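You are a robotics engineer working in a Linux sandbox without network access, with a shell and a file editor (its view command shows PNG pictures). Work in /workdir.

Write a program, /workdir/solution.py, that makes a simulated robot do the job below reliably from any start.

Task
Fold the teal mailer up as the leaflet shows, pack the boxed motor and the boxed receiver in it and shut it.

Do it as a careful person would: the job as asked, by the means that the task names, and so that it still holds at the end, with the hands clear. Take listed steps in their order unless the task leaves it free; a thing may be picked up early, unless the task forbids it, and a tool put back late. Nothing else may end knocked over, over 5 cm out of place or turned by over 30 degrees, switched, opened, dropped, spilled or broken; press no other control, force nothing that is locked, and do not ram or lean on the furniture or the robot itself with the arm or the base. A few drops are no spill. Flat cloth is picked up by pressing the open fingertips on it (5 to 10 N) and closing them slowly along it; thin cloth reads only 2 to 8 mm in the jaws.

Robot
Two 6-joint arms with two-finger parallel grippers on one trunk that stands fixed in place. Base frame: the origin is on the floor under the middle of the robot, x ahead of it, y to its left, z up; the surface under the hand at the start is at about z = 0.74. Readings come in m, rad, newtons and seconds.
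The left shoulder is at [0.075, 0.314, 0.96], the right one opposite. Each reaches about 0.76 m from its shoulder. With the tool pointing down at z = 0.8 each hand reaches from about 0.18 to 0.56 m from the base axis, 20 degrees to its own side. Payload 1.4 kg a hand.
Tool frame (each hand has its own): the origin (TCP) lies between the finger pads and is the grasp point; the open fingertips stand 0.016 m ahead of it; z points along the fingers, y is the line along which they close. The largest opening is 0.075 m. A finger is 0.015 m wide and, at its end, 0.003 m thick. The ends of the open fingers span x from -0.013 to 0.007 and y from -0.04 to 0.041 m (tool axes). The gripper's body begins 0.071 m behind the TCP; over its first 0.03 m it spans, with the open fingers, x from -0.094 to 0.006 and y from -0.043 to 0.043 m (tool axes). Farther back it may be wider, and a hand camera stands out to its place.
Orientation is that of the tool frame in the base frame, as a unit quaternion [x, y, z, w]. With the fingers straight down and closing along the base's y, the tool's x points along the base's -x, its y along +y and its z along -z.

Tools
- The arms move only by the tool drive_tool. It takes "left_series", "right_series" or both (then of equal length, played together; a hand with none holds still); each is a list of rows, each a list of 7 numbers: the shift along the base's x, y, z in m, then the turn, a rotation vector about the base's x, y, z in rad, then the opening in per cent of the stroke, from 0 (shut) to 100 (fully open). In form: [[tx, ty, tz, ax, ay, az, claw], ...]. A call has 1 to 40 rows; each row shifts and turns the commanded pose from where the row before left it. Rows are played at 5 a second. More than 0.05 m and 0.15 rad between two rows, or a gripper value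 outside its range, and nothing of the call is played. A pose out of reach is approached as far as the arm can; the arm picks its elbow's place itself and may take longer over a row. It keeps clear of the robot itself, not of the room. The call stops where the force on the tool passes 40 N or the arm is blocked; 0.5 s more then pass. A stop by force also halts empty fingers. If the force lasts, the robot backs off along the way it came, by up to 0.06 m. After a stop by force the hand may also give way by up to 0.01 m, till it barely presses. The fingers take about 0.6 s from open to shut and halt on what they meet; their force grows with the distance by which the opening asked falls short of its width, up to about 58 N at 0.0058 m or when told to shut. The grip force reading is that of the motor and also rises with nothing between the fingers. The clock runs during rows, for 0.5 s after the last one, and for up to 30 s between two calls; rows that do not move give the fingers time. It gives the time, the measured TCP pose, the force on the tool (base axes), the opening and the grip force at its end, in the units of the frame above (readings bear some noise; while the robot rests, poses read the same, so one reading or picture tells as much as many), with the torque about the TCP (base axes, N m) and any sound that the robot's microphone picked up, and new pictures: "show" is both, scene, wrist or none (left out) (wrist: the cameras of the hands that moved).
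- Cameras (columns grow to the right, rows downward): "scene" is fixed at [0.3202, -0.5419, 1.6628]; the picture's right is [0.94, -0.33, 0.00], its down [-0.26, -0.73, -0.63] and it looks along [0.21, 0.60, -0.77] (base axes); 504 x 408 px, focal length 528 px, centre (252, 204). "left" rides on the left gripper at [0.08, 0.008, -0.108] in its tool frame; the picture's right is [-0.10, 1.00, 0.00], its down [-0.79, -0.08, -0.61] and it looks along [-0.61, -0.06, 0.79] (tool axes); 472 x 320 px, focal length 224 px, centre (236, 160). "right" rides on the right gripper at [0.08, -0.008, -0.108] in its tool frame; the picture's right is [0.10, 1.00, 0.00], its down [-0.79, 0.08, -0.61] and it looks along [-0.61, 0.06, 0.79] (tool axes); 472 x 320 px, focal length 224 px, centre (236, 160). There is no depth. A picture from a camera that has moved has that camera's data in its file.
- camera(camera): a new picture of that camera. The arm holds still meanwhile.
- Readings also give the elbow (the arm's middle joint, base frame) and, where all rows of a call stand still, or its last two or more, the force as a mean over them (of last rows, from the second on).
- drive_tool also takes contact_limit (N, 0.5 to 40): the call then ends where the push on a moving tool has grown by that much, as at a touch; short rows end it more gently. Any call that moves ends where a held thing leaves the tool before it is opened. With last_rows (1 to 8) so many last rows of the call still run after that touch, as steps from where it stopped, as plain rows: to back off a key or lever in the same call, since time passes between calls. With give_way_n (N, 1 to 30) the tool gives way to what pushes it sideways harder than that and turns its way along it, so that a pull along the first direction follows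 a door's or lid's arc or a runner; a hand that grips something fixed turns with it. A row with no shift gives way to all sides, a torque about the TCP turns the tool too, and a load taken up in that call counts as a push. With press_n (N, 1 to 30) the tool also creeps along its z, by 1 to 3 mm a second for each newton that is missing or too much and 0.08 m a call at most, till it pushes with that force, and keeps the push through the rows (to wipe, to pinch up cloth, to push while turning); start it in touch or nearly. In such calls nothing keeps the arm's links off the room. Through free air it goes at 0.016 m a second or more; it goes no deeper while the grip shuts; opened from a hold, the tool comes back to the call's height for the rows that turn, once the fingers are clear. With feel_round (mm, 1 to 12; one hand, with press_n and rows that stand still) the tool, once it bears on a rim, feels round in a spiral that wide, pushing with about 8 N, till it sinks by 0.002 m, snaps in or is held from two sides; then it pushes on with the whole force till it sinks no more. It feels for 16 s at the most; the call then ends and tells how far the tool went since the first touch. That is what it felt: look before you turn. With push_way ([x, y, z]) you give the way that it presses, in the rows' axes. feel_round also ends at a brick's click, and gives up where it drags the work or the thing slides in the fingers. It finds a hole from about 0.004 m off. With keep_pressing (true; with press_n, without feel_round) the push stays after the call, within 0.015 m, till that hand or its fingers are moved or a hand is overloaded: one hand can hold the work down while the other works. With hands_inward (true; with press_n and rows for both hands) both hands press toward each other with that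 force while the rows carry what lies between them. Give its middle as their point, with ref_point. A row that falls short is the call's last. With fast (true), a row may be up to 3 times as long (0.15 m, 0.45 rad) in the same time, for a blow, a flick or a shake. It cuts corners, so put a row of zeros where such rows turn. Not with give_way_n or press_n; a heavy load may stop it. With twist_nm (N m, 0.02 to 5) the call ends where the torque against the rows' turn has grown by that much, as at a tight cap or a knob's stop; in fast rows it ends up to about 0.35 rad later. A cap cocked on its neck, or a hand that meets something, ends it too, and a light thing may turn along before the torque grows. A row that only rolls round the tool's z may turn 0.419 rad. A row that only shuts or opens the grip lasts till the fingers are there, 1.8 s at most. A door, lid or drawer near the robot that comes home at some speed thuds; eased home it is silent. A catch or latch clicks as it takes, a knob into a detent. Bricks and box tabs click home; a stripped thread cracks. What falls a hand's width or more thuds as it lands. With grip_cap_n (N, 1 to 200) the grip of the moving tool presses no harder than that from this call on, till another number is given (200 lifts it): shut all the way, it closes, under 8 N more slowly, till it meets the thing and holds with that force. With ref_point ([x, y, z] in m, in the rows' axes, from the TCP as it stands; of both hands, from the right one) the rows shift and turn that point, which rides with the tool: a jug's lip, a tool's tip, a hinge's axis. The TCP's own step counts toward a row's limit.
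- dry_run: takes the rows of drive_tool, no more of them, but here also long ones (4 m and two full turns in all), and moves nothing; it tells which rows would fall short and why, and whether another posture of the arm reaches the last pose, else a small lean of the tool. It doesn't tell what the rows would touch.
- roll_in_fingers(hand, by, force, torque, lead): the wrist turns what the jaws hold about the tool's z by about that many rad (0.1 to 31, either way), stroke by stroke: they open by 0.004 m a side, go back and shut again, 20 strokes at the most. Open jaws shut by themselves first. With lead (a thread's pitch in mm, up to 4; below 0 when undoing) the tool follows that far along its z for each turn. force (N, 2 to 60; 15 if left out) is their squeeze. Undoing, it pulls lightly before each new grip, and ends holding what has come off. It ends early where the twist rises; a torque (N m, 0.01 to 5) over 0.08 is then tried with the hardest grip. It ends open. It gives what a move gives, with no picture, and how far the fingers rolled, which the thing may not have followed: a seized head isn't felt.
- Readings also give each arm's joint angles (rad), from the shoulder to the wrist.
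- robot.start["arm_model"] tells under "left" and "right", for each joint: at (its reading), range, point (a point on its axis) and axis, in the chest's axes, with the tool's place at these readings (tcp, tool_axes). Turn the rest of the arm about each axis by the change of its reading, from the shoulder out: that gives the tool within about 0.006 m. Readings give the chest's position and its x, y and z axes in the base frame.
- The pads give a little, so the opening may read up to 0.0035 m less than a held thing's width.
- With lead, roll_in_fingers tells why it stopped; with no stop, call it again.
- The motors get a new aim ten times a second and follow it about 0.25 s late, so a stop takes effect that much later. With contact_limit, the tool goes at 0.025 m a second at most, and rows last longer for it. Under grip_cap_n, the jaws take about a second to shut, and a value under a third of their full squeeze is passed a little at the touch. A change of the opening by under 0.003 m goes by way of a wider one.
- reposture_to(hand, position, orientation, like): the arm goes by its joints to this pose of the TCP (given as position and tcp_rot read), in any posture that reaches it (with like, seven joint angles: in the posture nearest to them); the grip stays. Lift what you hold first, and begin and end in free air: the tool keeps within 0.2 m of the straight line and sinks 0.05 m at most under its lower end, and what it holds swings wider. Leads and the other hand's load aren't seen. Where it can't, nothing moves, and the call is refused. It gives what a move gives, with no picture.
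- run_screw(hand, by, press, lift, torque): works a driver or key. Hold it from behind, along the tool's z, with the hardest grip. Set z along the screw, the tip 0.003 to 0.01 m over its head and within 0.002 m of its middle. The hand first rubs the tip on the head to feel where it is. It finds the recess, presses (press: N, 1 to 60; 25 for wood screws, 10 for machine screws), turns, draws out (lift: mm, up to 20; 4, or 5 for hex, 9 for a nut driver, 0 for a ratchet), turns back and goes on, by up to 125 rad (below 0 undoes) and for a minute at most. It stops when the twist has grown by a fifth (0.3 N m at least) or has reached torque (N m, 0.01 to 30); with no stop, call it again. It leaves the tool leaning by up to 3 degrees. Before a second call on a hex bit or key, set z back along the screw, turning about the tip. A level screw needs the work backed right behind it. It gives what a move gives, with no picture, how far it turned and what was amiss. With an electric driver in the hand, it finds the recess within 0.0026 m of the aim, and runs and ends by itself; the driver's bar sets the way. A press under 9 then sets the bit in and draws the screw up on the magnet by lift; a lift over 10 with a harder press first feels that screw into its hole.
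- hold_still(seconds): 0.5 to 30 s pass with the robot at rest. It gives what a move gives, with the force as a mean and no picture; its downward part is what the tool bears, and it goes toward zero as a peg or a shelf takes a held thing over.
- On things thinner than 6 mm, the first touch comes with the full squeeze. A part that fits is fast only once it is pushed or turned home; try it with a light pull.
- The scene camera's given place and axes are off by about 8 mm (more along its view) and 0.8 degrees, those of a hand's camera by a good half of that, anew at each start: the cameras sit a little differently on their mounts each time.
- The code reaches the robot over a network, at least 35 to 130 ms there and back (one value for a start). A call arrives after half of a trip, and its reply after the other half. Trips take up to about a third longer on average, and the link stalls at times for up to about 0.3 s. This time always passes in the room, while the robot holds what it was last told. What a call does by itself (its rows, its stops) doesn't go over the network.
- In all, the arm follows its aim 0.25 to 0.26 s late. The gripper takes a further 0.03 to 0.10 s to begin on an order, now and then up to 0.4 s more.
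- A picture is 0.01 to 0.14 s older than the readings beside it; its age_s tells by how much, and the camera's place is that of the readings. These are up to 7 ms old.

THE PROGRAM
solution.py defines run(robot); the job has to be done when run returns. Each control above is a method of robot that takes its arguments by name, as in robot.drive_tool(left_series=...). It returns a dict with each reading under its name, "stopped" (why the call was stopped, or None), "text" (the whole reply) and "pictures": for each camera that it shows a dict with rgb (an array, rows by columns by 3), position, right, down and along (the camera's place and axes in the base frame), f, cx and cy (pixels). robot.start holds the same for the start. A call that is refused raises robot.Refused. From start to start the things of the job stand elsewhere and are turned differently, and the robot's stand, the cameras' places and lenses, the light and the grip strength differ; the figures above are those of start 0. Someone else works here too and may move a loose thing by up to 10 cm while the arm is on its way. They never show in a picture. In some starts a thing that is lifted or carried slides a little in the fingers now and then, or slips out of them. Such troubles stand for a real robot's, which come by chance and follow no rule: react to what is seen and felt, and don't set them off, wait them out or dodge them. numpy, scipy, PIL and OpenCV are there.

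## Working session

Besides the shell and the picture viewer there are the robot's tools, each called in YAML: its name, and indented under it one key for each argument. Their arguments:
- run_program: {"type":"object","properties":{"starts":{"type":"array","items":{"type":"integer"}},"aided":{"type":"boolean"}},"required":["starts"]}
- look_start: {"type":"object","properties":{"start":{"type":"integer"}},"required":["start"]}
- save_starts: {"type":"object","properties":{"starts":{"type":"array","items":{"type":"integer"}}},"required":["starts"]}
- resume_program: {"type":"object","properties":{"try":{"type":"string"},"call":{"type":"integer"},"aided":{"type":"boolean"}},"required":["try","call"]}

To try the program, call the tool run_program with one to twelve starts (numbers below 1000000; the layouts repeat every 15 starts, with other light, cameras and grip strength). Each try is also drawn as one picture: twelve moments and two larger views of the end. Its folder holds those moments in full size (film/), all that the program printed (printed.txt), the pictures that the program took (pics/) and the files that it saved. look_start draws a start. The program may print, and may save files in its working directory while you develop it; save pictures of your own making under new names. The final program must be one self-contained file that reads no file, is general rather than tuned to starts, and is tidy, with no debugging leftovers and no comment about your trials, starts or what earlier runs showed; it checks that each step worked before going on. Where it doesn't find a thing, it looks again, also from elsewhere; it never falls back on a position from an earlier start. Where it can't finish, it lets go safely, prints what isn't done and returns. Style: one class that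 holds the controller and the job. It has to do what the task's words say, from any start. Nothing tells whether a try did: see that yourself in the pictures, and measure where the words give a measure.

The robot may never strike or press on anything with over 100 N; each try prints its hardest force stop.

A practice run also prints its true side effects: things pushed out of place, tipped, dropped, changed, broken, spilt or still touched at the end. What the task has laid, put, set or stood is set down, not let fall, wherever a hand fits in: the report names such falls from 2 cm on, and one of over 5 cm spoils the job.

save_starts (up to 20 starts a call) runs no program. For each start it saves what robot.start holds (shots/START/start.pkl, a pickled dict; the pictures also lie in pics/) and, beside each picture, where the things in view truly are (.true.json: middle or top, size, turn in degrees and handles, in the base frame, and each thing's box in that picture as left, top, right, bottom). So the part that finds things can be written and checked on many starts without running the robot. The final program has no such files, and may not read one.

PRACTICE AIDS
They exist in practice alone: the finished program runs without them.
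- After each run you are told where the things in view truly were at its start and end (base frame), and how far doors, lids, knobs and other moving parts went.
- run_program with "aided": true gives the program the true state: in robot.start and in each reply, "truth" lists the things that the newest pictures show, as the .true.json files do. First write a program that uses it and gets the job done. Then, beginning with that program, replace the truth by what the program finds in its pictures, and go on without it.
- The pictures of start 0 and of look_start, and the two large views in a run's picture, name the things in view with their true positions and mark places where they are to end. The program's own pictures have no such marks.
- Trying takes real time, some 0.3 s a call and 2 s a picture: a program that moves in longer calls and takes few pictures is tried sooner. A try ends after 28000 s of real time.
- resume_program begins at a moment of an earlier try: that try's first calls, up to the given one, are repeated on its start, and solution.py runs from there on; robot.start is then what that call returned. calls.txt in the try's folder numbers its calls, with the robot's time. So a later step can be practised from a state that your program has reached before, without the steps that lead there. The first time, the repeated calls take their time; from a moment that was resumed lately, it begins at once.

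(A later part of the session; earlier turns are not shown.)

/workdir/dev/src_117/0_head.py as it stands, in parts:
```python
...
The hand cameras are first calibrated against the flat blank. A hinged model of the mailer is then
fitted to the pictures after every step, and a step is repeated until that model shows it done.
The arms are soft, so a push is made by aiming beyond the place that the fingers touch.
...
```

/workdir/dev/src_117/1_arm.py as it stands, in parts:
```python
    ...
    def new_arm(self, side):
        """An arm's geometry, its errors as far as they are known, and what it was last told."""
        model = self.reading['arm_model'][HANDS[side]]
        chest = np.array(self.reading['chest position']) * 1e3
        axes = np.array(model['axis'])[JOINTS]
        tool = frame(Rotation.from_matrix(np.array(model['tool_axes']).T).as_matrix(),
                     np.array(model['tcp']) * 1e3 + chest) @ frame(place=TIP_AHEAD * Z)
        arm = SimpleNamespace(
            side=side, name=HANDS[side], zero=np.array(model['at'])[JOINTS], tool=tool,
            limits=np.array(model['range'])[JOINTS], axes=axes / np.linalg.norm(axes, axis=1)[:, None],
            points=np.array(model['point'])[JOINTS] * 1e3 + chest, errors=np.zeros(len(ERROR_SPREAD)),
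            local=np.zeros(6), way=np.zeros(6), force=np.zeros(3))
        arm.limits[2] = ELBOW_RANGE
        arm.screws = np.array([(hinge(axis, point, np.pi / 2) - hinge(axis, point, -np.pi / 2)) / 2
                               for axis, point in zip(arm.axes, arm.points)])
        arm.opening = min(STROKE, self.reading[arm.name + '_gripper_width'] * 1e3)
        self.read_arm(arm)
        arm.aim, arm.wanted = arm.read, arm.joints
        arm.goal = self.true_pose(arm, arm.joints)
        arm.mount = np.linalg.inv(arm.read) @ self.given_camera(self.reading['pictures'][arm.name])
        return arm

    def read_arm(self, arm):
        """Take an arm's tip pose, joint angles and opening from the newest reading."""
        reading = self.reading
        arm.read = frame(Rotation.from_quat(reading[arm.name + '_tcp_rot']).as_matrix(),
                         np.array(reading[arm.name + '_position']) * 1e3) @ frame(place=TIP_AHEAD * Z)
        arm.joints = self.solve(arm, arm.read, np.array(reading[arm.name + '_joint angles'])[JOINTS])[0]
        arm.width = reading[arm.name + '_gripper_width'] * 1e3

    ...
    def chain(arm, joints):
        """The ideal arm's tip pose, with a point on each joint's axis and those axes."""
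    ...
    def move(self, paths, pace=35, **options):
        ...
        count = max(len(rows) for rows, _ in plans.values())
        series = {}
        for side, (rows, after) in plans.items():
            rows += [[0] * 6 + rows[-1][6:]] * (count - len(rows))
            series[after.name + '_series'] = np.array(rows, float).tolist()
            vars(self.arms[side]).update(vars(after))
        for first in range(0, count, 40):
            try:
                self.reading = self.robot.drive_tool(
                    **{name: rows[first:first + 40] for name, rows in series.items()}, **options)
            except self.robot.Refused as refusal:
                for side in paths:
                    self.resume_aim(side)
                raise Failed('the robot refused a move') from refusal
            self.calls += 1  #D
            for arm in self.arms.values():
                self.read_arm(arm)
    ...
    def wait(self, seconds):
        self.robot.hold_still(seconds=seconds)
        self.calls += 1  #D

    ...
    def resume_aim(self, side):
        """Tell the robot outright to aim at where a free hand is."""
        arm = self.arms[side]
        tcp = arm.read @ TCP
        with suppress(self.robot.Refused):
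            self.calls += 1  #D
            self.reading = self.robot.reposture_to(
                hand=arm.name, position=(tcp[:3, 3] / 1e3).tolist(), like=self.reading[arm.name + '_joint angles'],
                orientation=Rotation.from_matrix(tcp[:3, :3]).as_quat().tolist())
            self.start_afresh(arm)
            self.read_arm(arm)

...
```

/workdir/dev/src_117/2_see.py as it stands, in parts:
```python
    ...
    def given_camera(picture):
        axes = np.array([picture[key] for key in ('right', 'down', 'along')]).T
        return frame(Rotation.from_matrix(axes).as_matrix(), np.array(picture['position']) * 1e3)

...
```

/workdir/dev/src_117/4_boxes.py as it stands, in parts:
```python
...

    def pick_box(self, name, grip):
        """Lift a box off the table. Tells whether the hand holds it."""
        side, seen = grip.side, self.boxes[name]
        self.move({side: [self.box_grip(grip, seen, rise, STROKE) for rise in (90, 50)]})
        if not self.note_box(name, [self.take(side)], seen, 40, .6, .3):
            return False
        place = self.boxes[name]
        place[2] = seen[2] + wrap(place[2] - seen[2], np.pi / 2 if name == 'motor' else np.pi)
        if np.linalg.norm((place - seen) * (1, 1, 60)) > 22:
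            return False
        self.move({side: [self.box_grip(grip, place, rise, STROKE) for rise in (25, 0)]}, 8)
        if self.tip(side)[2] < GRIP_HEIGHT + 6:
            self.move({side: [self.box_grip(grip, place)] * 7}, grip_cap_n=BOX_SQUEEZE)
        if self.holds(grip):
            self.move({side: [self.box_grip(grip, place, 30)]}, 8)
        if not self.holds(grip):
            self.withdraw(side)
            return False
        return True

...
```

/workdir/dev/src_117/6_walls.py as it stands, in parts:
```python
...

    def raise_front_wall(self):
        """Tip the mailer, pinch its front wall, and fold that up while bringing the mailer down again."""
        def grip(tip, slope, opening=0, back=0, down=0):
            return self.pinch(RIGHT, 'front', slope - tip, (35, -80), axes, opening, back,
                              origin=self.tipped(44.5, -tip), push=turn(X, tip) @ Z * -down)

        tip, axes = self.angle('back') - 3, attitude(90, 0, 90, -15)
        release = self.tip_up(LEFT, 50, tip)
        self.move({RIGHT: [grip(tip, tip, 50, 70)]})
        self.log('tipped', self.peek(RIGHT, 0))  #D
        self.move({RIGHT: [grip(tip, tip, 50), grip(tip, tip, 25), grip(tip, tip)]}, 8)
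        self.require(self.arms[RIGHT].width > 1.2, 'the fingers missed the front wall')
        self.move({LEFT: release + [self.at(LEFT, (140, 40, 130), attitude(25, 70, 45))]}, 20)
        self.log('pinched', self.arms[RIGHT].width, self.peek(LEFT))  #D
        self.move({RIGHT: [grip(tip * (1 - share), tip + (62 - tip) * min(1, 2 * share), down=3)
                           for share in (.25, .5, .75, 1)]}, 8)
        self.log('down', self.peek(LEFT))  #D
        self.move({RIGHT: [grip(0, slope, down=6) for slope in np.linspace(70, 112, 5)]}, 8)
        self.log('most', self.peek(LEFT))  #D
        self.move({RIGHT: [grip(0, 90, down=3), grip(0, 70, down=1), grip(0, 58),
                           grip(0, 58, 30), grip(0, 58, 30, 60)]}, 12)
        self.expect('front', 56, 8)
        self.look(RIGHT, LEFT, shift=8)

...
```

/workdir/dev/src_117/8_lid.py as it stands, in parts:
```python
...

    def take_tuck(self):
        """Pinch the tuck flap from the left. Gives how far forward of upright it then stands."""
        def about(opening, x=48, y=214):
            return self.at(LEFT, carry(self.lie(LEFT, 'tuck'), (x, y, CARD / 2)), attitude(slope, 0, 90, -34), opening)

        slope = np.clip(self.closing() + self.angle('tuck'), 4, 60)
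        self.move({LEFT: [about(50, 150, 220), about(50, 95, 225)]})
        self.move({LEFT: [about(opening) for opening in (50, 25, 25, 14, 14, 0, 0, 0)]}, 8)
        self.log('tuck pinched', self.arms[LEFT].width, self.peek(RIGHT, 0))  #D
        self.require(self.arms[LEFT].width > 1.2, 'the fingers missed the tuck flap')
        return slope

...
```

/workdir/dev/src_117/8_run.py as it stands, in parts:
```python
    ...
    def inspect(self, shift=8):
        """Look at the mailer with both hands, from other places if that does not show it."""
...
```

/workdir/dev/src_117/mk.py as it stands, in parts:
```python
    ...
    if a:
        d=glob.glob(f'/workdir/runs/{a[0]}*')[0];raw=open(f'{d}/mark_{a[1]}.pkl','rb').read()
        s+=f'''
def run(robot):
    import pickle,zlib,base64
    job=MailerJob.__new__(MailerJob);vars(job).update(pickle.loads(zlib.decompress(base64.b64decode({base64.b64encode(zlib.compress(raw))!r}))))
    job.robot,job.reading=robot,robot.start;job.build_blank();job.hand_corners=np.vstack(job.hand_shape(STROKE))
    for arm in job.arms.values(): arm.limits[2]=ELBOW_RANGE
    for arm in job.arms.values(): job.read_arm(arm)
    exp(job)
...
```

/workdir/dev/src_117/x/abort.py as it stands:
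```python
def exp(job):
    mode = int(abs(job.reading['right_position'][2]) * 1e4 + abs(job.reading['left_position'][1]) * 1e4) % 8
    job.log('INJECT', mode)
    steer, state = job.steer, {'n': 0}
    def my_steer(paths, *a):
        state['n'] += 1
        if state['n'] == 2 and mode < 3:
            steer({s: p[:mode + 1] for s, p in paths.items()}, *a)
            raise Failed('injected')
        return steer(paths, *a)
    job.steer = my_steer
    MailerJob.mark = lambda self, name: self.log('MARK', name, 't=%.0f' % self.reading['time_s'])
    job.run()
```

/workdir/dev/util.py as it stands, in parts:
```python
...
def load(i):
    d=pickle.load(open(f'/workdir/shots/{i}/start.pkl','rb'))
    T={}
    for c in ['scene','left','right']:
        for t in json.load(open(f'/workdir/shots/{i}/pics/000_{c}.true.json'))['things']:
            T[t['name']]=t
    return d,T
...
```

```bash
cd /workdir; cat > dev/replay.py <<'E'
#!/usr/bin/env python3
"replay.py RUN_startS [last_call]: run the dev build (/tmp/t/dev.py) on the pictures of an unaided try; output in /tmp/t/rp"
import os,sys,glob,json,pickle,inspect,numpy as np
from PIL import Image
from scipy.spatial.transform import Rotation
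d='/workdir/runs/'+sys.argv[1];S=sys.argv[1].split('start')[1];last=int(sys.argv[2]) if len(sys.argv)>2 else 9999
G={};exec(compile(open('/tmp/t/dev.py').read(),'/tmp/t/dev.py','exec'),G);MJ=G['MailerJob']
out='/tmp/t/rp'+S;os.makedirs(out,exist_ok=True);os.chdir(out)
kinds=[l.split()[3] for l in open(d+'/calls.txt') if l[0].isdigit()]
pics=[p for p in sorted(glob.glob(d+'/pics/*.png')) if '/000_' not in p]
it=iter(pics);pic_of={i:next(it) for i,k in enumerate(kinds) if k=='camera'}
class Done(BaseException):pass
class Rb:
    class Refused(Exception):pass
    start=pickle.load(open(f'/workdir/shots/{S}/start.pkl','rb'));n=0;held={}
    def step(s,kind):
        if s.n>=min(len(kinds),last) or kinds[s.n]!=kind:
            print('out of step at',s.n+1,kind,[f.function for f in inspect.stack()[2:6]]);raise Done
        s.n+=1
    def reading(s):
        r=dict(s.start,stopped=None,text='');fr={f.function:f.frame for f in inspect.stack(0)}
        for side,arm in job.arms.items():
            tip=job.chain(arm,arm.wanted)[0];k=s.n
            while k<len(kinds) and kinds[k]=='camera':
                if arm.name in pic_of[k]: tip=job.given_camera(json.load(open(pic_of[k][:-3]+'json')))@np.linalg.inv(arm.mount)
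                k+=1
            tcp=tip@G['TCP'];r[arm.name+'_position']=tcp[:3,3]/1e3;r[arm.name+'_tcp_rot']=Rotation.from_matrix(tcp[:3,:3]).as_quat()
            r[arm.name+'_joint angles']=np.insert(arm.wanted,2,0)
            if arm.opening>1: s.held[side]=0
            elif 'pick_box' in fr and fr['pick_box'].f_locals['side']==side: s.held[side]=fr['pick_box'].f_locals['grip'].width-1
            elif 'raise_front_wall' in fr and side==1 or 'take_tuck' in fr and side==-1: s.held[side]=2
            r[arm.name+'_gripper_width']=max(arm.opening,s.held.get(side,0))/1e3
        return r
    def drive_tool(s,**k): s.step('drive_tool');return s.reading()
    def reposture_to(s,**k): s.step('reposture_to');return s.reading()
    def hold_still(s,**k): s.step('hold_still')
    def camera(s,camera):
        s.step('camera');p=pic_of[s.n-1]
        if camera not in p: print('other camera at',s.n);raise Done
        return {'pictures':{camera:dict(json.load(open(p[:-3]+'json')),rgb=np.array(Image.open(p).convert('RGB')))}}
job=MJ(Rb())
try: job.run()
except Done: pass
E
mkdir -p /tmp/t; cd src; OUT=/tmp/t/dev.py ./mk.py; cd ..; nproc; (python3 dev/replay.py 117_start304 45 & python3 dev/replay.py 117_start300; wait) 2>&1 | tail; cut -c1-170 /tmp/t/rp304/log.txt | tail -8; cut -c1-170 /tmp/t/rp300/log.txt | tail -32
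```

```text
2
out of step at 46 camera ['take', 'approach_box', 'clear_mat', 'lay_out']
out of step at 99 camera ['peek', 'pry', 'lift_back_ear', 'begin_back_wall']
34 park motor {'side': -1, 'quarter': 2, 'skew': -20, 'width': 46, 'cost': np.float64(3.753300900652183)} [434.6 209.6   1.3] [600.  250.    2.9]
36 BOX motor [-1] 0.35 [442.3 240.6] 155
38 BOX motor [-1] 1.25 [435.1 210.2] 78
38 park motor {'side': -1, 'quarter': 2, 'skew': -20, 'width': 46, 'cost': np.float64(3.7491960181236244)} [435.1 210.2   1.4] [600.  250.    2.9]
40 BOX motor [-1] 0.32 [446.8 242.1] 57
42 BOX motor [-1] 1.25 [435.2 209.2] 77
42 park motor {'side': -1, 'quarter': 2, 'skew': -20, 'width': 46, 'cost': np.float64(3.7678423459711925)} [435.2 209.2   1.3] [600.  250.    2.9]
44 BOX motor [-1] 0.34 [442.9 240.3] 154
4 found [446.4  78.4] 294.39 0.95 674.00 None None
7 solved 0.09 0.16 [445.5  73.5] 292.70
10 solved 0.43 0.24 [443.7  78. ] 293.77
19 tips 1 [304.2 130.8 175.  120. ] [[-9.3 -0.7]]
19 tips -1 [298.7 136.  181.4 145.5] [[ 3. -1.]]
19 solved 1.34 0.47 [444.2  79. ] 294.26
24 found [441.1  80. ] 294.24 0.97 345.00 None None
28 target (405, 0) room [268.9 200.  105. ]
28 BOX motor [0, 1, -1] 0.88 [507.5 266.8] 42
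28 BOX receiver [0, 1, -1] 1.00 [ 620.7 -144.8] 16
30 BOX motor [-1] 1.25 [509.7 266.1] 44
30 park motor {'side': -1, 'quarter': 3, 'skew': -10, 'width': 46, 'cost': np.float64(2.904967519503451)} [509.7 266.1   0.8] [500. 290.   6.]
32 BOX motor [-1] 1.30 [510.1 262.7] 46
43 BOX motor [-1] 1.25 [498.  291.4] 75
45 BOX receiver [1] 1.20 [ 620.7 -142.8] 16
45 MARK cleared t=0
49 found [443.1  78.6] 294.32 0.99 659.00 None None
49 stroke [484.1  97.1   5.1] [450.    0.    4.7] [(122, -52, -45), (-122, 52, 135)] [5. 5.]
72 found [406.2  -1. ] 270.28 0.99 495.00 None None
72 STROKE ERR [ 1.2 -0.8  0.3] of [-34.1 -97.1 -24.3]
72 TRY lay the blank square 0 margin 8.6
75 solved 1.85 0.54 [405.8   0.5] 270.51
78 solved 1.70 0.57 [406.2   1.6] 270.47
90 solved 3.49 0.69 [404.4   2.1] 270.52
91 MARK s1 t=0
95 LOOK [1] 0.97/127 [404.    2.1] -89.2 d [-0.4 -0.1] 
```

```bash
cd /workdir/src; ls; wc -l [0-8]*_*.py
```

```text
0_head.py
1_arm.py
2_see.py
3_cal.py
4_boxes.py
4_lay.py
5_tools.py
6_walls.py
7_sides.py
8_lid.py
8_run.py
9_tail.py
dev.py
ed.py
mk.py
x
   185 0_head.py
   254 1_arm.py
   357 2_see.py
   129 3_cal.py
   292 4_boxes.py
   157 4_lay.py
    72 5_tools.py
   184 6_walls.py
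   157 7_sides.py
   173 8_lid.py
   212 8_run.py
  2172 total
```

```bash
cd /workdir/src; cat 0_head.py 1_arm.py
```

```text
"""Fold a roll-end mailer, pack two boxed parts in it and shut it.

The hand cameras are first calibrated against the flat blank. A hinged model of the mailer is then
fitted to the pictures after every step, and a step is repeated until that model shows it done.
The arms are soft, so a push is made by aiming beyond the place that the fingers touch.

Lengths are in mm and forces in N. The mailer's frame has its origin under the middle of its
floor, x to the right-hand wall, y to the lid and z up. Moves are written for the right hand
(side +1) and mirrored for the left one (side -1). A tool pose is that of the fingertips.
"""
import re
from contextlib import suppress
from functools import partial
from types import SimpleNamespace

import cv2
import numpy as np
from scipy.ndimage import map_coordinates
from scipy.optimize import least_squares
from scipy.spatial.transform import Rotation

RIGHT, LEFT, SCENE = 1, -1, 0
HANDS = {RIGHT: 'right', LEFT: 'left'}
TABLE = 740.0
CARD = 3.0
TIP_AHEAD = 16.0
STROKE = 75.0
X, Y, Z = np.eye(3)
TCP = np.eye(4) - TIP_AHEAD * np.outer(np.eye(4)[2], np.eye(4)[3])
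ROW_UNITS = np.array([1e3, 1e3, 1e3, 1, 1, 1])  # the robot takes rows to four decimals of m and rad

# The joints that move, their stiffness (N mm/rad) and how far friction lets them trail (rad).
JOINTS = [0, 1, 3, 4, 5, 6]
STIFFNESS = np.array([80, 80, 80, 10, 10, 10]) * 1e3
FRICTION = np.array([4.5, 12, 9.5, 8, 7.5, 7]) * 1e-3
# Spread of the arm's errors: joint zeros, joint gains, sag, place of the base, camera mount.
ERROR_SPREAD = np.r_[[.05] * 6, [.015] * 6, .003, .003, .015, .015, [4] * 3, [.005] * 3,
                     [5] * 3, [.01] * 3]
LINK_WEIGHTS = np.triu(np.tile([1.5, 1, .5, 1.2], (4, 1))) * 9.81e-3
TRUNK_FRONT, TRUNK_TOP = 159, 940
ELBOW_RANGE = (.36, 2.8)
USUAL_POSTURE = np.array([.4, .8, 1.3, .8, 1.57, 0])
EASY_JOINTS = np.array([[-1.2, -1.2, .3, -1.35, .4, -1.85], [2, 1.9, 2.6, 1.4, 2.7, 1.85]])
# One finger's cross-sections: distance behind the tip, least x, thickness.
FINGER = np.array([(0, -7, 2.5), (21, -26, 8), (33, -40, 13), (45, -60, 22), (54, -82, 28),
                   (63, -100, 28), (72, -100, 28)])
FINGER_EDGES = np.array([(x, sign * np.interp(behind, FINGER[:, 0], FINGER[:, 2]), -behind)
                         for behind in range(55) for sign in (1, -1)
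                         for x in np.linspace(np.interp(behind, FINGER[:, 0], FINGER[:, 1]), 6, 5)])
TIP_CORNER = np.array([5.5, 1.3, 0])

# The flat blank. Each panel: parent, direction away from its crease, place of the crease, outline.
BLANK = {
    'floor': (None, None, 0, [(-83.2, -44.5), (83.2, -44.5), (83.2, 44.5), (-83.2, 44.5)]),
    'front': ('floor', -Y, 44.5, [(80, -44.5), (-80, -44.5), (-80, -100.1), (-10.7, -100.1),
                                  (-7.6, -92.4), (0, -89.3), (7.6, -92.4), (10.7, -100.1),
                                  (80, -100.1)]),
    'back': ('floor', Y, 44.5, [(-80, 44.5), (80, 44.5), (80, 101.3), (-80, 101.3)]),
    'lid': ('back', Y, 101.3, [(-72, 101.3), (72, 101.3), (72, 187.1), (-72, 187.1)]),
    'tuck': ('lid', Y, 187.1, [(-66.4, 187.1), (66.4, 187.1), (66.4, 220), (61.8, 229.2),
                               (52, 237.5), (-52, 237.5), (-61.8, 229.2), (-66.4, 220)]),
}
for _s in HANDS:
    for _name, _parent, _crease, _outline in [
        ('front ear', 'front', 80, [(80, -98.3), (95, -97.1), (119, -82.6), (119, -52),
                                    (115, -47.5), (80, -47.5)]),
        ('back ear', 'back', 80, [(80, 47.5), (115, 47.5), (119, 52), (119, 82.6), (95, 97.1),
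                                  (80, 98.3)]),
        ('wing', 'lid', 72, [(72, 105), (78, 105.5), (88, 109.2), (98, 115.2), (109.2, 127),
                             (118.8, 141), (118.8, 164), (72, 179.3)]),
        ('outer', 'floor', 83.2, [(83.2, -45.6), (140.2, -45.6), (140.2, 45.6), (83.2, 45.6)]),
        ('top', ('outer', _s), 140.2, [(140.2, -41.6), (147.1, -41.3), (147.1, 41.3),
                                       (140.2, 41.6)]),
        ('inner', ('top', _s), 147.1, [(147.1, -41.3), (200, -38.7), (200, 38.7), (147.1, 41.3)]),
    ]:
        BLANK[_name, _s] = (_parent, _s * X, _crease, [(_s * x, y) for x, y in _outline[::_s]])
PANELS = list(BLANK)
WALL_PANELS = ('outer', 'top', 'inner', 'front ear', 'back ear')
CREASE_INSET = 1.2  # by so much a folded crease is rounded off
BLANK_MIDDLE = np.array([0, 45., 0])
# Pairs of nooks in the blank's outline (x, y, direction out of it); a fingertip in each holds the blank fast.
NOOKS = [[(side * x, y, 90 + side * (way - 90)) for x, y, way in pair] for side in HANDS
         for pair in [((122, -52, -45), (-122, 52, 135)), ((75, 184, 40), (-122, -52, 225)),
                      ((75, 184, 40), (0, -96, -90))]]
NOOK_ATTITUDES = [(-5, 90, 0, 0), (-4, 90, 0, -8), (0, 90, 45, -3), (4, 90, 0, -16), (0, 90, 80, -3), (16, 90, 0, -30)]
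# Strokes down a folded wall: opening, most squeeze, downward force.
TAB_STROKES = [(4, 4, 10), (4, 6, 14), (13, 200, 5), (12, 200, 5), (11, 200, 5), (10, 200, 5), (4, 9, 19)]
# Length, width and height of the boxes.
BOXES = {'motor': (46, 46, 20), 'receiver': (54, 36, 16)}
PACKING_PLACE = (422, 0)
GRIP_HEIGHT = 8.0
BOX_SQUEEZE = 25
# Where the hands pass low over the table: middle along y, and half sizes, in the mailer's frame.
HAND_ZONES = [(-28, (320, 33)), (50, (255, 110)), (50, (200, 135))]
# Places (from the base, in the mailer's axes) and attitudes from which the whole mat is seen.
LOOKOUTS = [((200, 300, 200), (10, 30, 30)), ((330, 370, 220), (0, 0, 70)), ((230, 430, 200), (15, 0, 0))]
# Places in the mailer's frame, and attitudes, from which it is inspected.
INSPECTIONS = [((190, -20, 130), (30, 70, 20)), ((150, -80, 190), (20, 40, 20)), ((200, 10, 210), (15, 70, 50))]
LID_INSPECTIONS = [((150, 65, 150), (22, 85, 70))] + INSPECTIONS[::-1]
# Places over the blank's middle, and attitudes, from which the hand cameras are calibrated.
FIRST_VIEWS = [((120, -90, 130), (20, 40, 25)), ((110, -60, 80), (15, 50, 0)), ((150, -50, 70), (45, 80, 5)),
               ((130, -120, 80), (35, 15, 55)), ((130, -40, 60), (25, 45, 30))]
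CLOSE_VIEWS = [((100, -90, 90), (10, 40, 20)), ((170, -50, 45), (45, 90, 0)), ((135, -130, 50), (40, 5, 75)),
               ((90, 0, 60), (55, 85, 5)), ((90, -70, 45), (25, 20, -20)), ((110, -30, 130), (35, 50, 30)),
               ((200, -60, 60), (15, 60, 10))]


class Failed(Exception):
    """A step did not work."""


def frame(rotation=np.eye(3), place=(0, 0, 0)):
    result = np.eye(4)
    result[:3, :3], result[:3, 3] = rotation, place
    return result


def spin(vector):
    """Rotation matrix of a rotation vector."""
    return cv2.Rodrigues(np.asarray(vector, float))[0]


def turn(axis, degrees):
    return spin(np.asarray(axis) * np.radians(degrees))


def turn_between(start, end):
    """Rotation vector that takes one frame's axes to another's."""
    r = end[:3, :3] @ start[:3, :3].T
    half = np.array([r[2, 1] - r[1, 2], r[0, 2] - r[2, 0], r[1, 0] - r[0, 1]]) / 2
    sine = np.sqrt(half @ half) + 1e-12
    return half * np.arctan2(sine, (r.trace() - 1) / 2) / sine


def cross(a, b):
    return a[..., [1, 2, 0]] * b[..., [2, 0, 1]] - a[..., [2, 0, 1]] * b[..., [1, 2, 0]]


def hinge(axis, point, radians):
    """The pose that turns about an axis through a point."""
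    rotation = spin(axis * radians)
    return frame(rotation, point - rotation @ point)


def carry(pose, points):
    """Points given in a pose's frame, in the frame that the pose is given in."""
    return np.asarray(points, float) @ pose[:3, :3].T + pose[:3, 3]


def nudge(pose, twist):
    """A pose shifted by twist[:3] and turned about its own origin by twist[3:]."""
    return frame(spin(twist[3:]) @ pose[:3, :3], pose[:3, 3] + twist[:3])


def twist_between(start, end):
    return np.concatenate([end[:3, 3] - start[:3, 3], turn_between(start, end)])


def attitude(tilt, heading, yaw, skew=0):
    """Axes of the right tool: its camera yawed from the front to the right, its tip tilted
    towards a heading (0 to the lid, 90 to the left), and a last turn about the closing line."""
    return (turn(turn(Z, heading) @ X, tilt) @ turn(Z, yaw + 90) @ np.diag([-1., 1, -1])
            @ turn(Y, skew))


def wrap(degrees, period=360):
    return (degrees + period / 2) % period - period / 2


class MailerJob:
    """The controller of both arms, the cameras' model of the mailer, and the job's steps."""

    def __init__(self, robot):
        self.robot = robot
        self.reading = robot.start
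        self.hand_corners = np.vstack(self.hand_shape(STROKE))
        self.arms = {side: self.new_arm(side) for side in HANDS}
        self.scene_error = np.zeros(6)
        self.state = np.zeros(2 + len(PANELS))
        self.spread = np.diag(np.r_[400, 400, .01, [1e-6] * (len(PANELS) - 1)])
        self.sightings, self.blank_places, self.fingertips = [], [], {}
        self.clicked, self.locked, self.tries = False, set(), 0
        self.boxes, self.target, self.room_map = {}, (400, 0), None
        self.build_blank()

    # ---- The arms' geometry ----

    def new_arm(self, side):
        """An arm's geometry, its errors as far as they are known, and what it was last told."""
        model = self.reading['arm_model'][HANDS[side]]
        chest = np.array(self.reading['chest position']) * 1e3
        axes = np.array(model['axis'])[JOINTS]
        tool = frame(Rotation.from_matrix(np.array(model['tool_axes']).T).as_matrix(),
                     np.array(model['tcp']) * 1e3 + chest) @ frame(place=TIP_AHEAD * Z)
        arm = SimpleNamespace(
            side=side, name=HANDS[side], zero=np.array(model['at'])[JOINTS], tool=tool,
            limits=np.array(model['range'])[JOINTS], axes=axes / np.linalg.norm(axes, axis=1)[:, None],
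            points=np.array(model['point'])[JOINTS] * 1e3 + chest, errors=np.zeros(len(ERROR_SPREAD)),
            local=np.zeros(6), way=np.zeros(6), force=np.zeros(3))
        arm.limits[2] = ELBOW_RANGE
        arm.screws = np.array([(hinge(axis, point, np.pi / 2) - hinge(axis, point, -np.pi / 2)) / 2
                               for axis, point in zip(arm.axes, arm.points)])
        arm.opening = min(STROKE, self.reading[arm.name + '_gripper_width'] * 1e3)
        self.read_arm(arm)
        arm.aim, arm.wanted = arm.read, arm.joints
        arm.goal = self.true_pose(arm, arm.joints)
        arm.mount = np.linalg.inv(arm.read) @ self.given_camera(self.reading['pictures'][arm.name])
        return arm

    def read_arm(self, arm):
        """Take an arm's tip pose, joint angles and opening from the newest reading."""
        reading = self.reading
        arm.read = frame(Rotation.from_quat(reading[arm.name + '_tcp_rot']).as_matrix(),
                         np.array(reading[arm.name + '_position']) * 1e3) @ frame(place=TIP_AHEAD * Z)
        arm.joints = self.solve(arm, arm.read, np.array(reading[arm.name + '_joint angles'])[JOINTS])[0]
        arm.width = reading[arm.name + '_gripper_width'] * 1e3

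    @staticmethod
    def chain(arm, joints):
        """The ideal arm's tip pose, with a point on each joint's axis and those axes."""
        angles = (joints - arm.zero)[:, None, None]
        links = np.eye(4) + np.sin(angles) * arm.screws + (1 - np.cos(angles)) * (arm.screws @ arm.screws)
        for index in range(1, 6):
            links[index] = links[index - 1] @ links[index]
        points = (links[:, :3, :3] @ arm.points[..., None])[..., 0] + links[:, :3, 3]
        return links[5] @ arm.tool, points, (links[:, :3, :3] @ arm.axes[..., None])[..., 0]

    def levers(self, arm, joints):
        """How the tip moves with each joint."""
        pose, points, axes = self.chain(arm, joints)
        return cross(axes, pose[:3, 3] - points)

    def solve(self, arm, target, joints):
        """The ideal arm's joint angles for a tip pose, and how far they fall short of it."""
        scale = np.r_[1, 1, 1, 200, 200, 200]
        for _ in range(50):
            pose, points, axes = self.chain(arm, joints)
            miss = twist_between(pose, target) * scale
            if np.linalg.norm(miss) < .01:
                break
            slope = np.hstack([cross(axes, pose[:3, 3] - points), 200 * axes]).T
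            step = np.linalg.solve(slope.T @ slope + 10 * np.eye(6), slope.T @ miss)
            joints = joints + step * min(1, .4 / np.abs(step).max())
        return joints, np.linalg.norm(miss)

    def joint_errors(self, arm, joints, errors):
        """By how much the joints truly stand off their readings."""
        pose, points, axes = self.chain(arm, joints)
        middles = np.vstack([(points[1:4] + points[2:5]) / 2, carry(pose, (-35, 0, -130))])
        levers = np.einsum('jk,jki->ji', LINK_WEIGHTS, middles - points[1:5, None])
        result = errors[:6] + errors[6:12] * (joints - USUAL_POSTURE)
        result[1:5] += errors[12:16] * cross(levers, axes[1:5])[:, 2]
        return result

    @staticmethod
    def base_error(errors):
        middle = frame(place=(400, 0, TABLE))
        return nudge(middle, errors[16:22]) @ np.linalg.inv(middle)

    def true_pose(self, arm, joints, errors=None):
        """Where the tip truly is at these readings."""
        errors = arm.errors if errors is None else errors
        pose = self.chain(arm, joints + self.joint_errors(arm, joints, errors))[0]
        return nudge(self.base_error(errors) @ pose, arm.local)

    def joints_for(self, arm, pose, near):
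        """The readings at which the tip truly has this pose."""
        ideal = np.linalg.inv(self.base_error(arm.errors)) @ nudge(pose, -arm.local)
        true, miss = self.solve(arm, ideal, near)
        joints = true - self.joint_errors(arm, true, arm.errors)
        joints = true - self.joint_errors(arm, joints, arm.errors)
        if miss > .5 or (joints < arm.limits[:, 0] + .03).any() or (joints > arm.limits[:, 1] - .03).any():
            MailerJob.unreach = ('UNREACH', arm.name, carry(np.linalg.inv(self.mailer()), pose[:3, 3]).round(), joints.round(2), round(miss))  #D
            raise Failed(f'the {arm.name} hand cannot reach its place')
        return joints

    def trunk_room(self, arm, joints):
        """How far a hand stays ahead of the robot's trunk."""
        corners = carry(self.chain(arm, joints)[0], self.hand_corners)
        return (corners[:, 0] + np.maximum(corners[:, 2] - TRUNK_TOP, 0)).min() - TRUNK_FRONT

    def joints_near(self, arm, pose, near, lead):
        """The readings for a pose that leave room for a lead; at the end of its reach the tool leans a little."""
        def miss(joints):
            return np.r_[twist_between(self.true_pose(arm, joints), pose) * np.repeat((1, 20), 3),
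                         min(0, self.trunk_room(arm, joints + lead) - 2)]

        bounds = arm.limits.T + ((.045,), (-.045,)) - (np.minimum(lead, 0), np.maximum(lead, 0))
        with suppress(Failed):
            joints = self.joints_for(arm, pose, near)
            if (bounds[0] < joints).all() and (joints < bounds[1]).all() and self.trunk_room(arm, joints + lead) > 2:
                return joints
        fit = least_squares(miss, np.clip(near, *bounds), bounds=bounds, ftol=1e-5)
        self.leaned = max(getattr(self, 'leaned', 0), np.linalg.norm(fit.fun) / 20)  #D
        self.require(np.linalg.norm(fit.fun) < 6, f'the {arm.name} hand cannot reach its place')
        return fit.x

    def tip(self, side):
        """Where the fingertips are, in the mailer's frame as the right hand would have it."""
        arm = self.arms[side]
        place = self.true_pose(arm, arm.joints)[:3, 3]
        return carry(np.linalg.inv(self.mailer()), place) * (side, 1, 1)

    # ---- Motion ----

    def at(self, side, place, axes, opening=0, push=(0, 0, 0), origin=None):
        """A waypoint from its right-handed description in the mailer's (or another) frame."""
        origin = self.mailer() if origin is None else origin
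        mirror = np.diag([side, 1., 1])
        pose = origin @ frame(mirror @ axes @ np.diag([1., side, 1]), mirror @ place)
        return SimpleNamespace(pose=pose, opening=opening, push=origin[:3, :3] @ mirror @ push)

    def plan(self, arm, waypoints, pace):
        """Rows through the waypoints that allow for the joints' friction and for the push."""
        steps, last = [], SimpleNamespace(pose=arm.goal, opening=arm.opening, push=arm.force)
        for number, point in enumerate(waypoints):
            twist = twist_between(last.pose, point.pose)
            length = max(np.linalg.norm(twist[:3]) / pace, np.linalg.norm(twist[3:]) / min(.12, pace / 150),
                         np.linalg.norm(point.push - last.push) / 3, 1)
            shares = np.linspace(0, 1, int(np.ceil(length - .01)) + 1)[1:]
            if point is waypoints[-1] and np.linalg.norm(twist[:3]) / len(shares) > 8:
                shares = np.r_[shares[:-1], 1 - np.array([.4, .12, 0]) / len(shares)]
            steps += [(number, nudge(last.pose, twist * share), point.opening,
                       last.push + (point.push - last.push) * share) for share in shares]
            last = point
        after = SimpleNamespace(**vars(arm))
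        rows, after.bound_for = [], []
        for number, pose, opening, push in steps:
            if pose[2, 3] < TABLE - 12:
                raise Failed('a move would go through the table')
            joints = self.joints_near(arm, pose, after.wanted, self.levers(arm, after.wanted) @ push / STIFFNESS)
            after.way = np.clip(after.way + (joints - after.wanted) / .002, -1, 1)
            lead = FRICTION * after.way + self.levers(arm, joints) @ push / STIFFNESS
            aim = self.chain(arm, joints + lead)[0]
            after.rows = getattr(after, 'rows', [])[:len(rows)] + [(joints, joints + lead, opening)]  #D
            tcp = after.aim @ TCP
            twist = twist_between(tcp, aim @ TCP)
            parts = int(max(np.linalg.norm(twist[:3]) / 49, np.linalg.norm(twist[3:]) / .148)) + 1
            row = np.round(twist / ROW_UNITS / parts, 4)
            rows += [[*row, opening / STROKE * 100]] * parts
            after.bound_for += [number] * parts
            after.aim = nudge(tcp, row * ROW_UNITS * parts) @ np.linalg.inv(TCP)
            after.wanted, after.goal, after.opening, after.force = joints, pose, opening, push
        return rows, after

    def move(self, paths, pace=35, **options):
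        """Take one or both hands through waypoints at `pace` mm a row."""
        plans = {side: self.plan(self.arms[side], path, pace) for side, path in paths.items()}
        count = max(len(rows) for rows, _ in plans.values())
        series = {}
        for side, (rows, after) in plans.items():
            rows += [[0] * 6 + rows[-1][6:]] * (count - len(rows))
            series[after.name + '_series'] = np.array(rows, float).tolist()
            vars(self.arms[side]).update(vars(after))
        for first in range(0, count, 40):
            try:
                self.reading = self.robot.drive_tool(
                    **{name: rows[first:first + 40] for name, rows in series.items()}, **options)
            except self.robot.Refused as refusal:
                for side in paths:
                    self.resume_aim(side)
                raise Failed('the robot refused a move') from refusal
            self.calls += 1  #D
            for arm in self.arms.values():
                self.read_arm(arm)
            self.trace(paths)  #D
            self.clicked |= 'click' in self.reading['text']
            stopped = self.reading['stopped'] or ''
            if stopped or 'approached as far' in self.reading['text']:
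                holding = {side: [SimpleNamespace(pose=arm.goal, opening=arm.opening, push=arm.force)]
                           for side, arm in self.arms.items() if arm.force.any()}
                for side in HANDS if stopped else paths:
                    self.start_afresh(self.arms[side])
                row = re.search(r'row (\d+)', self.reading['text'])
                if 'left the tool' not in stopped or not row:
                    raise Failed('an arm was stopped on its way')
                # Card that slips between the fingers ends a call too; the rest of the way still holds.
                done = first + int(row[1])
                rest = {side: path[self.arms[side].bound_for[:done][-1]:] for side, path in paths.items()}
                return self.move({**holding, **rest}, pace)

    def travel(self, paths):
        """Take free hands through waypoints, or as near to them as they get."""
        try:
            if paths:
                self.move(paths)
        except Failed:
            for side in paths:
                self.resume_aim(side)

    def steer(self, paths, pace, limit, most, enough=np.inf):
        """Take hands to one waypoint after another, making up by `most` mm for how far they missed the last.
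        They try a waypoint again while they are not near enough to it."""
        def go(points):
            self.move({side: [SimpleNamespace(**{**vars(point), 'pose': frame(place=extra[side]) @ point.pose})]
                       for side, point in zip(paths, points)}, pace)
            lags = []
            for side, point in zip(paths, points):
                arm = self.arms[side]
                miss = (point.pose - self.true_pose(arm, arm.joints))[:3, 3]
                self.log('  steer', side, miss @ self.mailer()[:3, :3], extra[side] @ self.mailer()[:3, :3], self.peek(side) if self.angle('tuck') > 20 and side == RIGHT else '')  #D
                extra[side] = np.clip(extra[side] + .7 * miss, np.negative(most), most)
                lags.append(np.linalg.norm(miss))
            self.require(max(lags) < limit, 'a hand is held up')
            return max(lags)

        extra = {side: np.zeros(3) for side in paths}
        for waypoints in zip(*paths.values()):
            for _ in range(3):
                if go(waypoints) < enough:
                    break

    def wait(self, seconds):
        self.robot.hold_still(seconds=seconds)
        self.calls += 1  #D

    def start_afresh(self, arm):
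        """After a stop the robot aims at where the hand is."""
        arm.aim, arm.wanted, arm.goal = arm.read, arm.joints, self.true_pose(arm, arm.joints)
        arm.way, arm.force = np.zeros(6), np.zeros(3)

    def resume_aim(self, side):
        """Tell the robot outright to aim at where a free hand is."""
        arm = self.arms[side]
        tcp = arm.read @ TCP
        with suppress(self.robot.Refused):
            self.calls += 1  #D
            self.reading = self.robot.reposture_to(
                hand=arm.name, position=(tcp[:3, 3] / 1e3).tolist(), like=self.reading[arm.name + '_joint angles'],
                orientation=Rotation.from_matrix(tcp[:3, :3]).as_quat().tolist())
            self.start_afresh(arm)
            self.read_arm(arm)

    def here(self, side, shift=(0, 0, 0), opening=None):
        """The hand's present goal as a waypoint, shifted along the base's axes."""
        arm = self.arms[side]
        return SimpleNamespace(pose=frame(place=shift) @ arm.goal, push=np.zeros(3),
                               opening=arm.opening if opening is None else opening)
```

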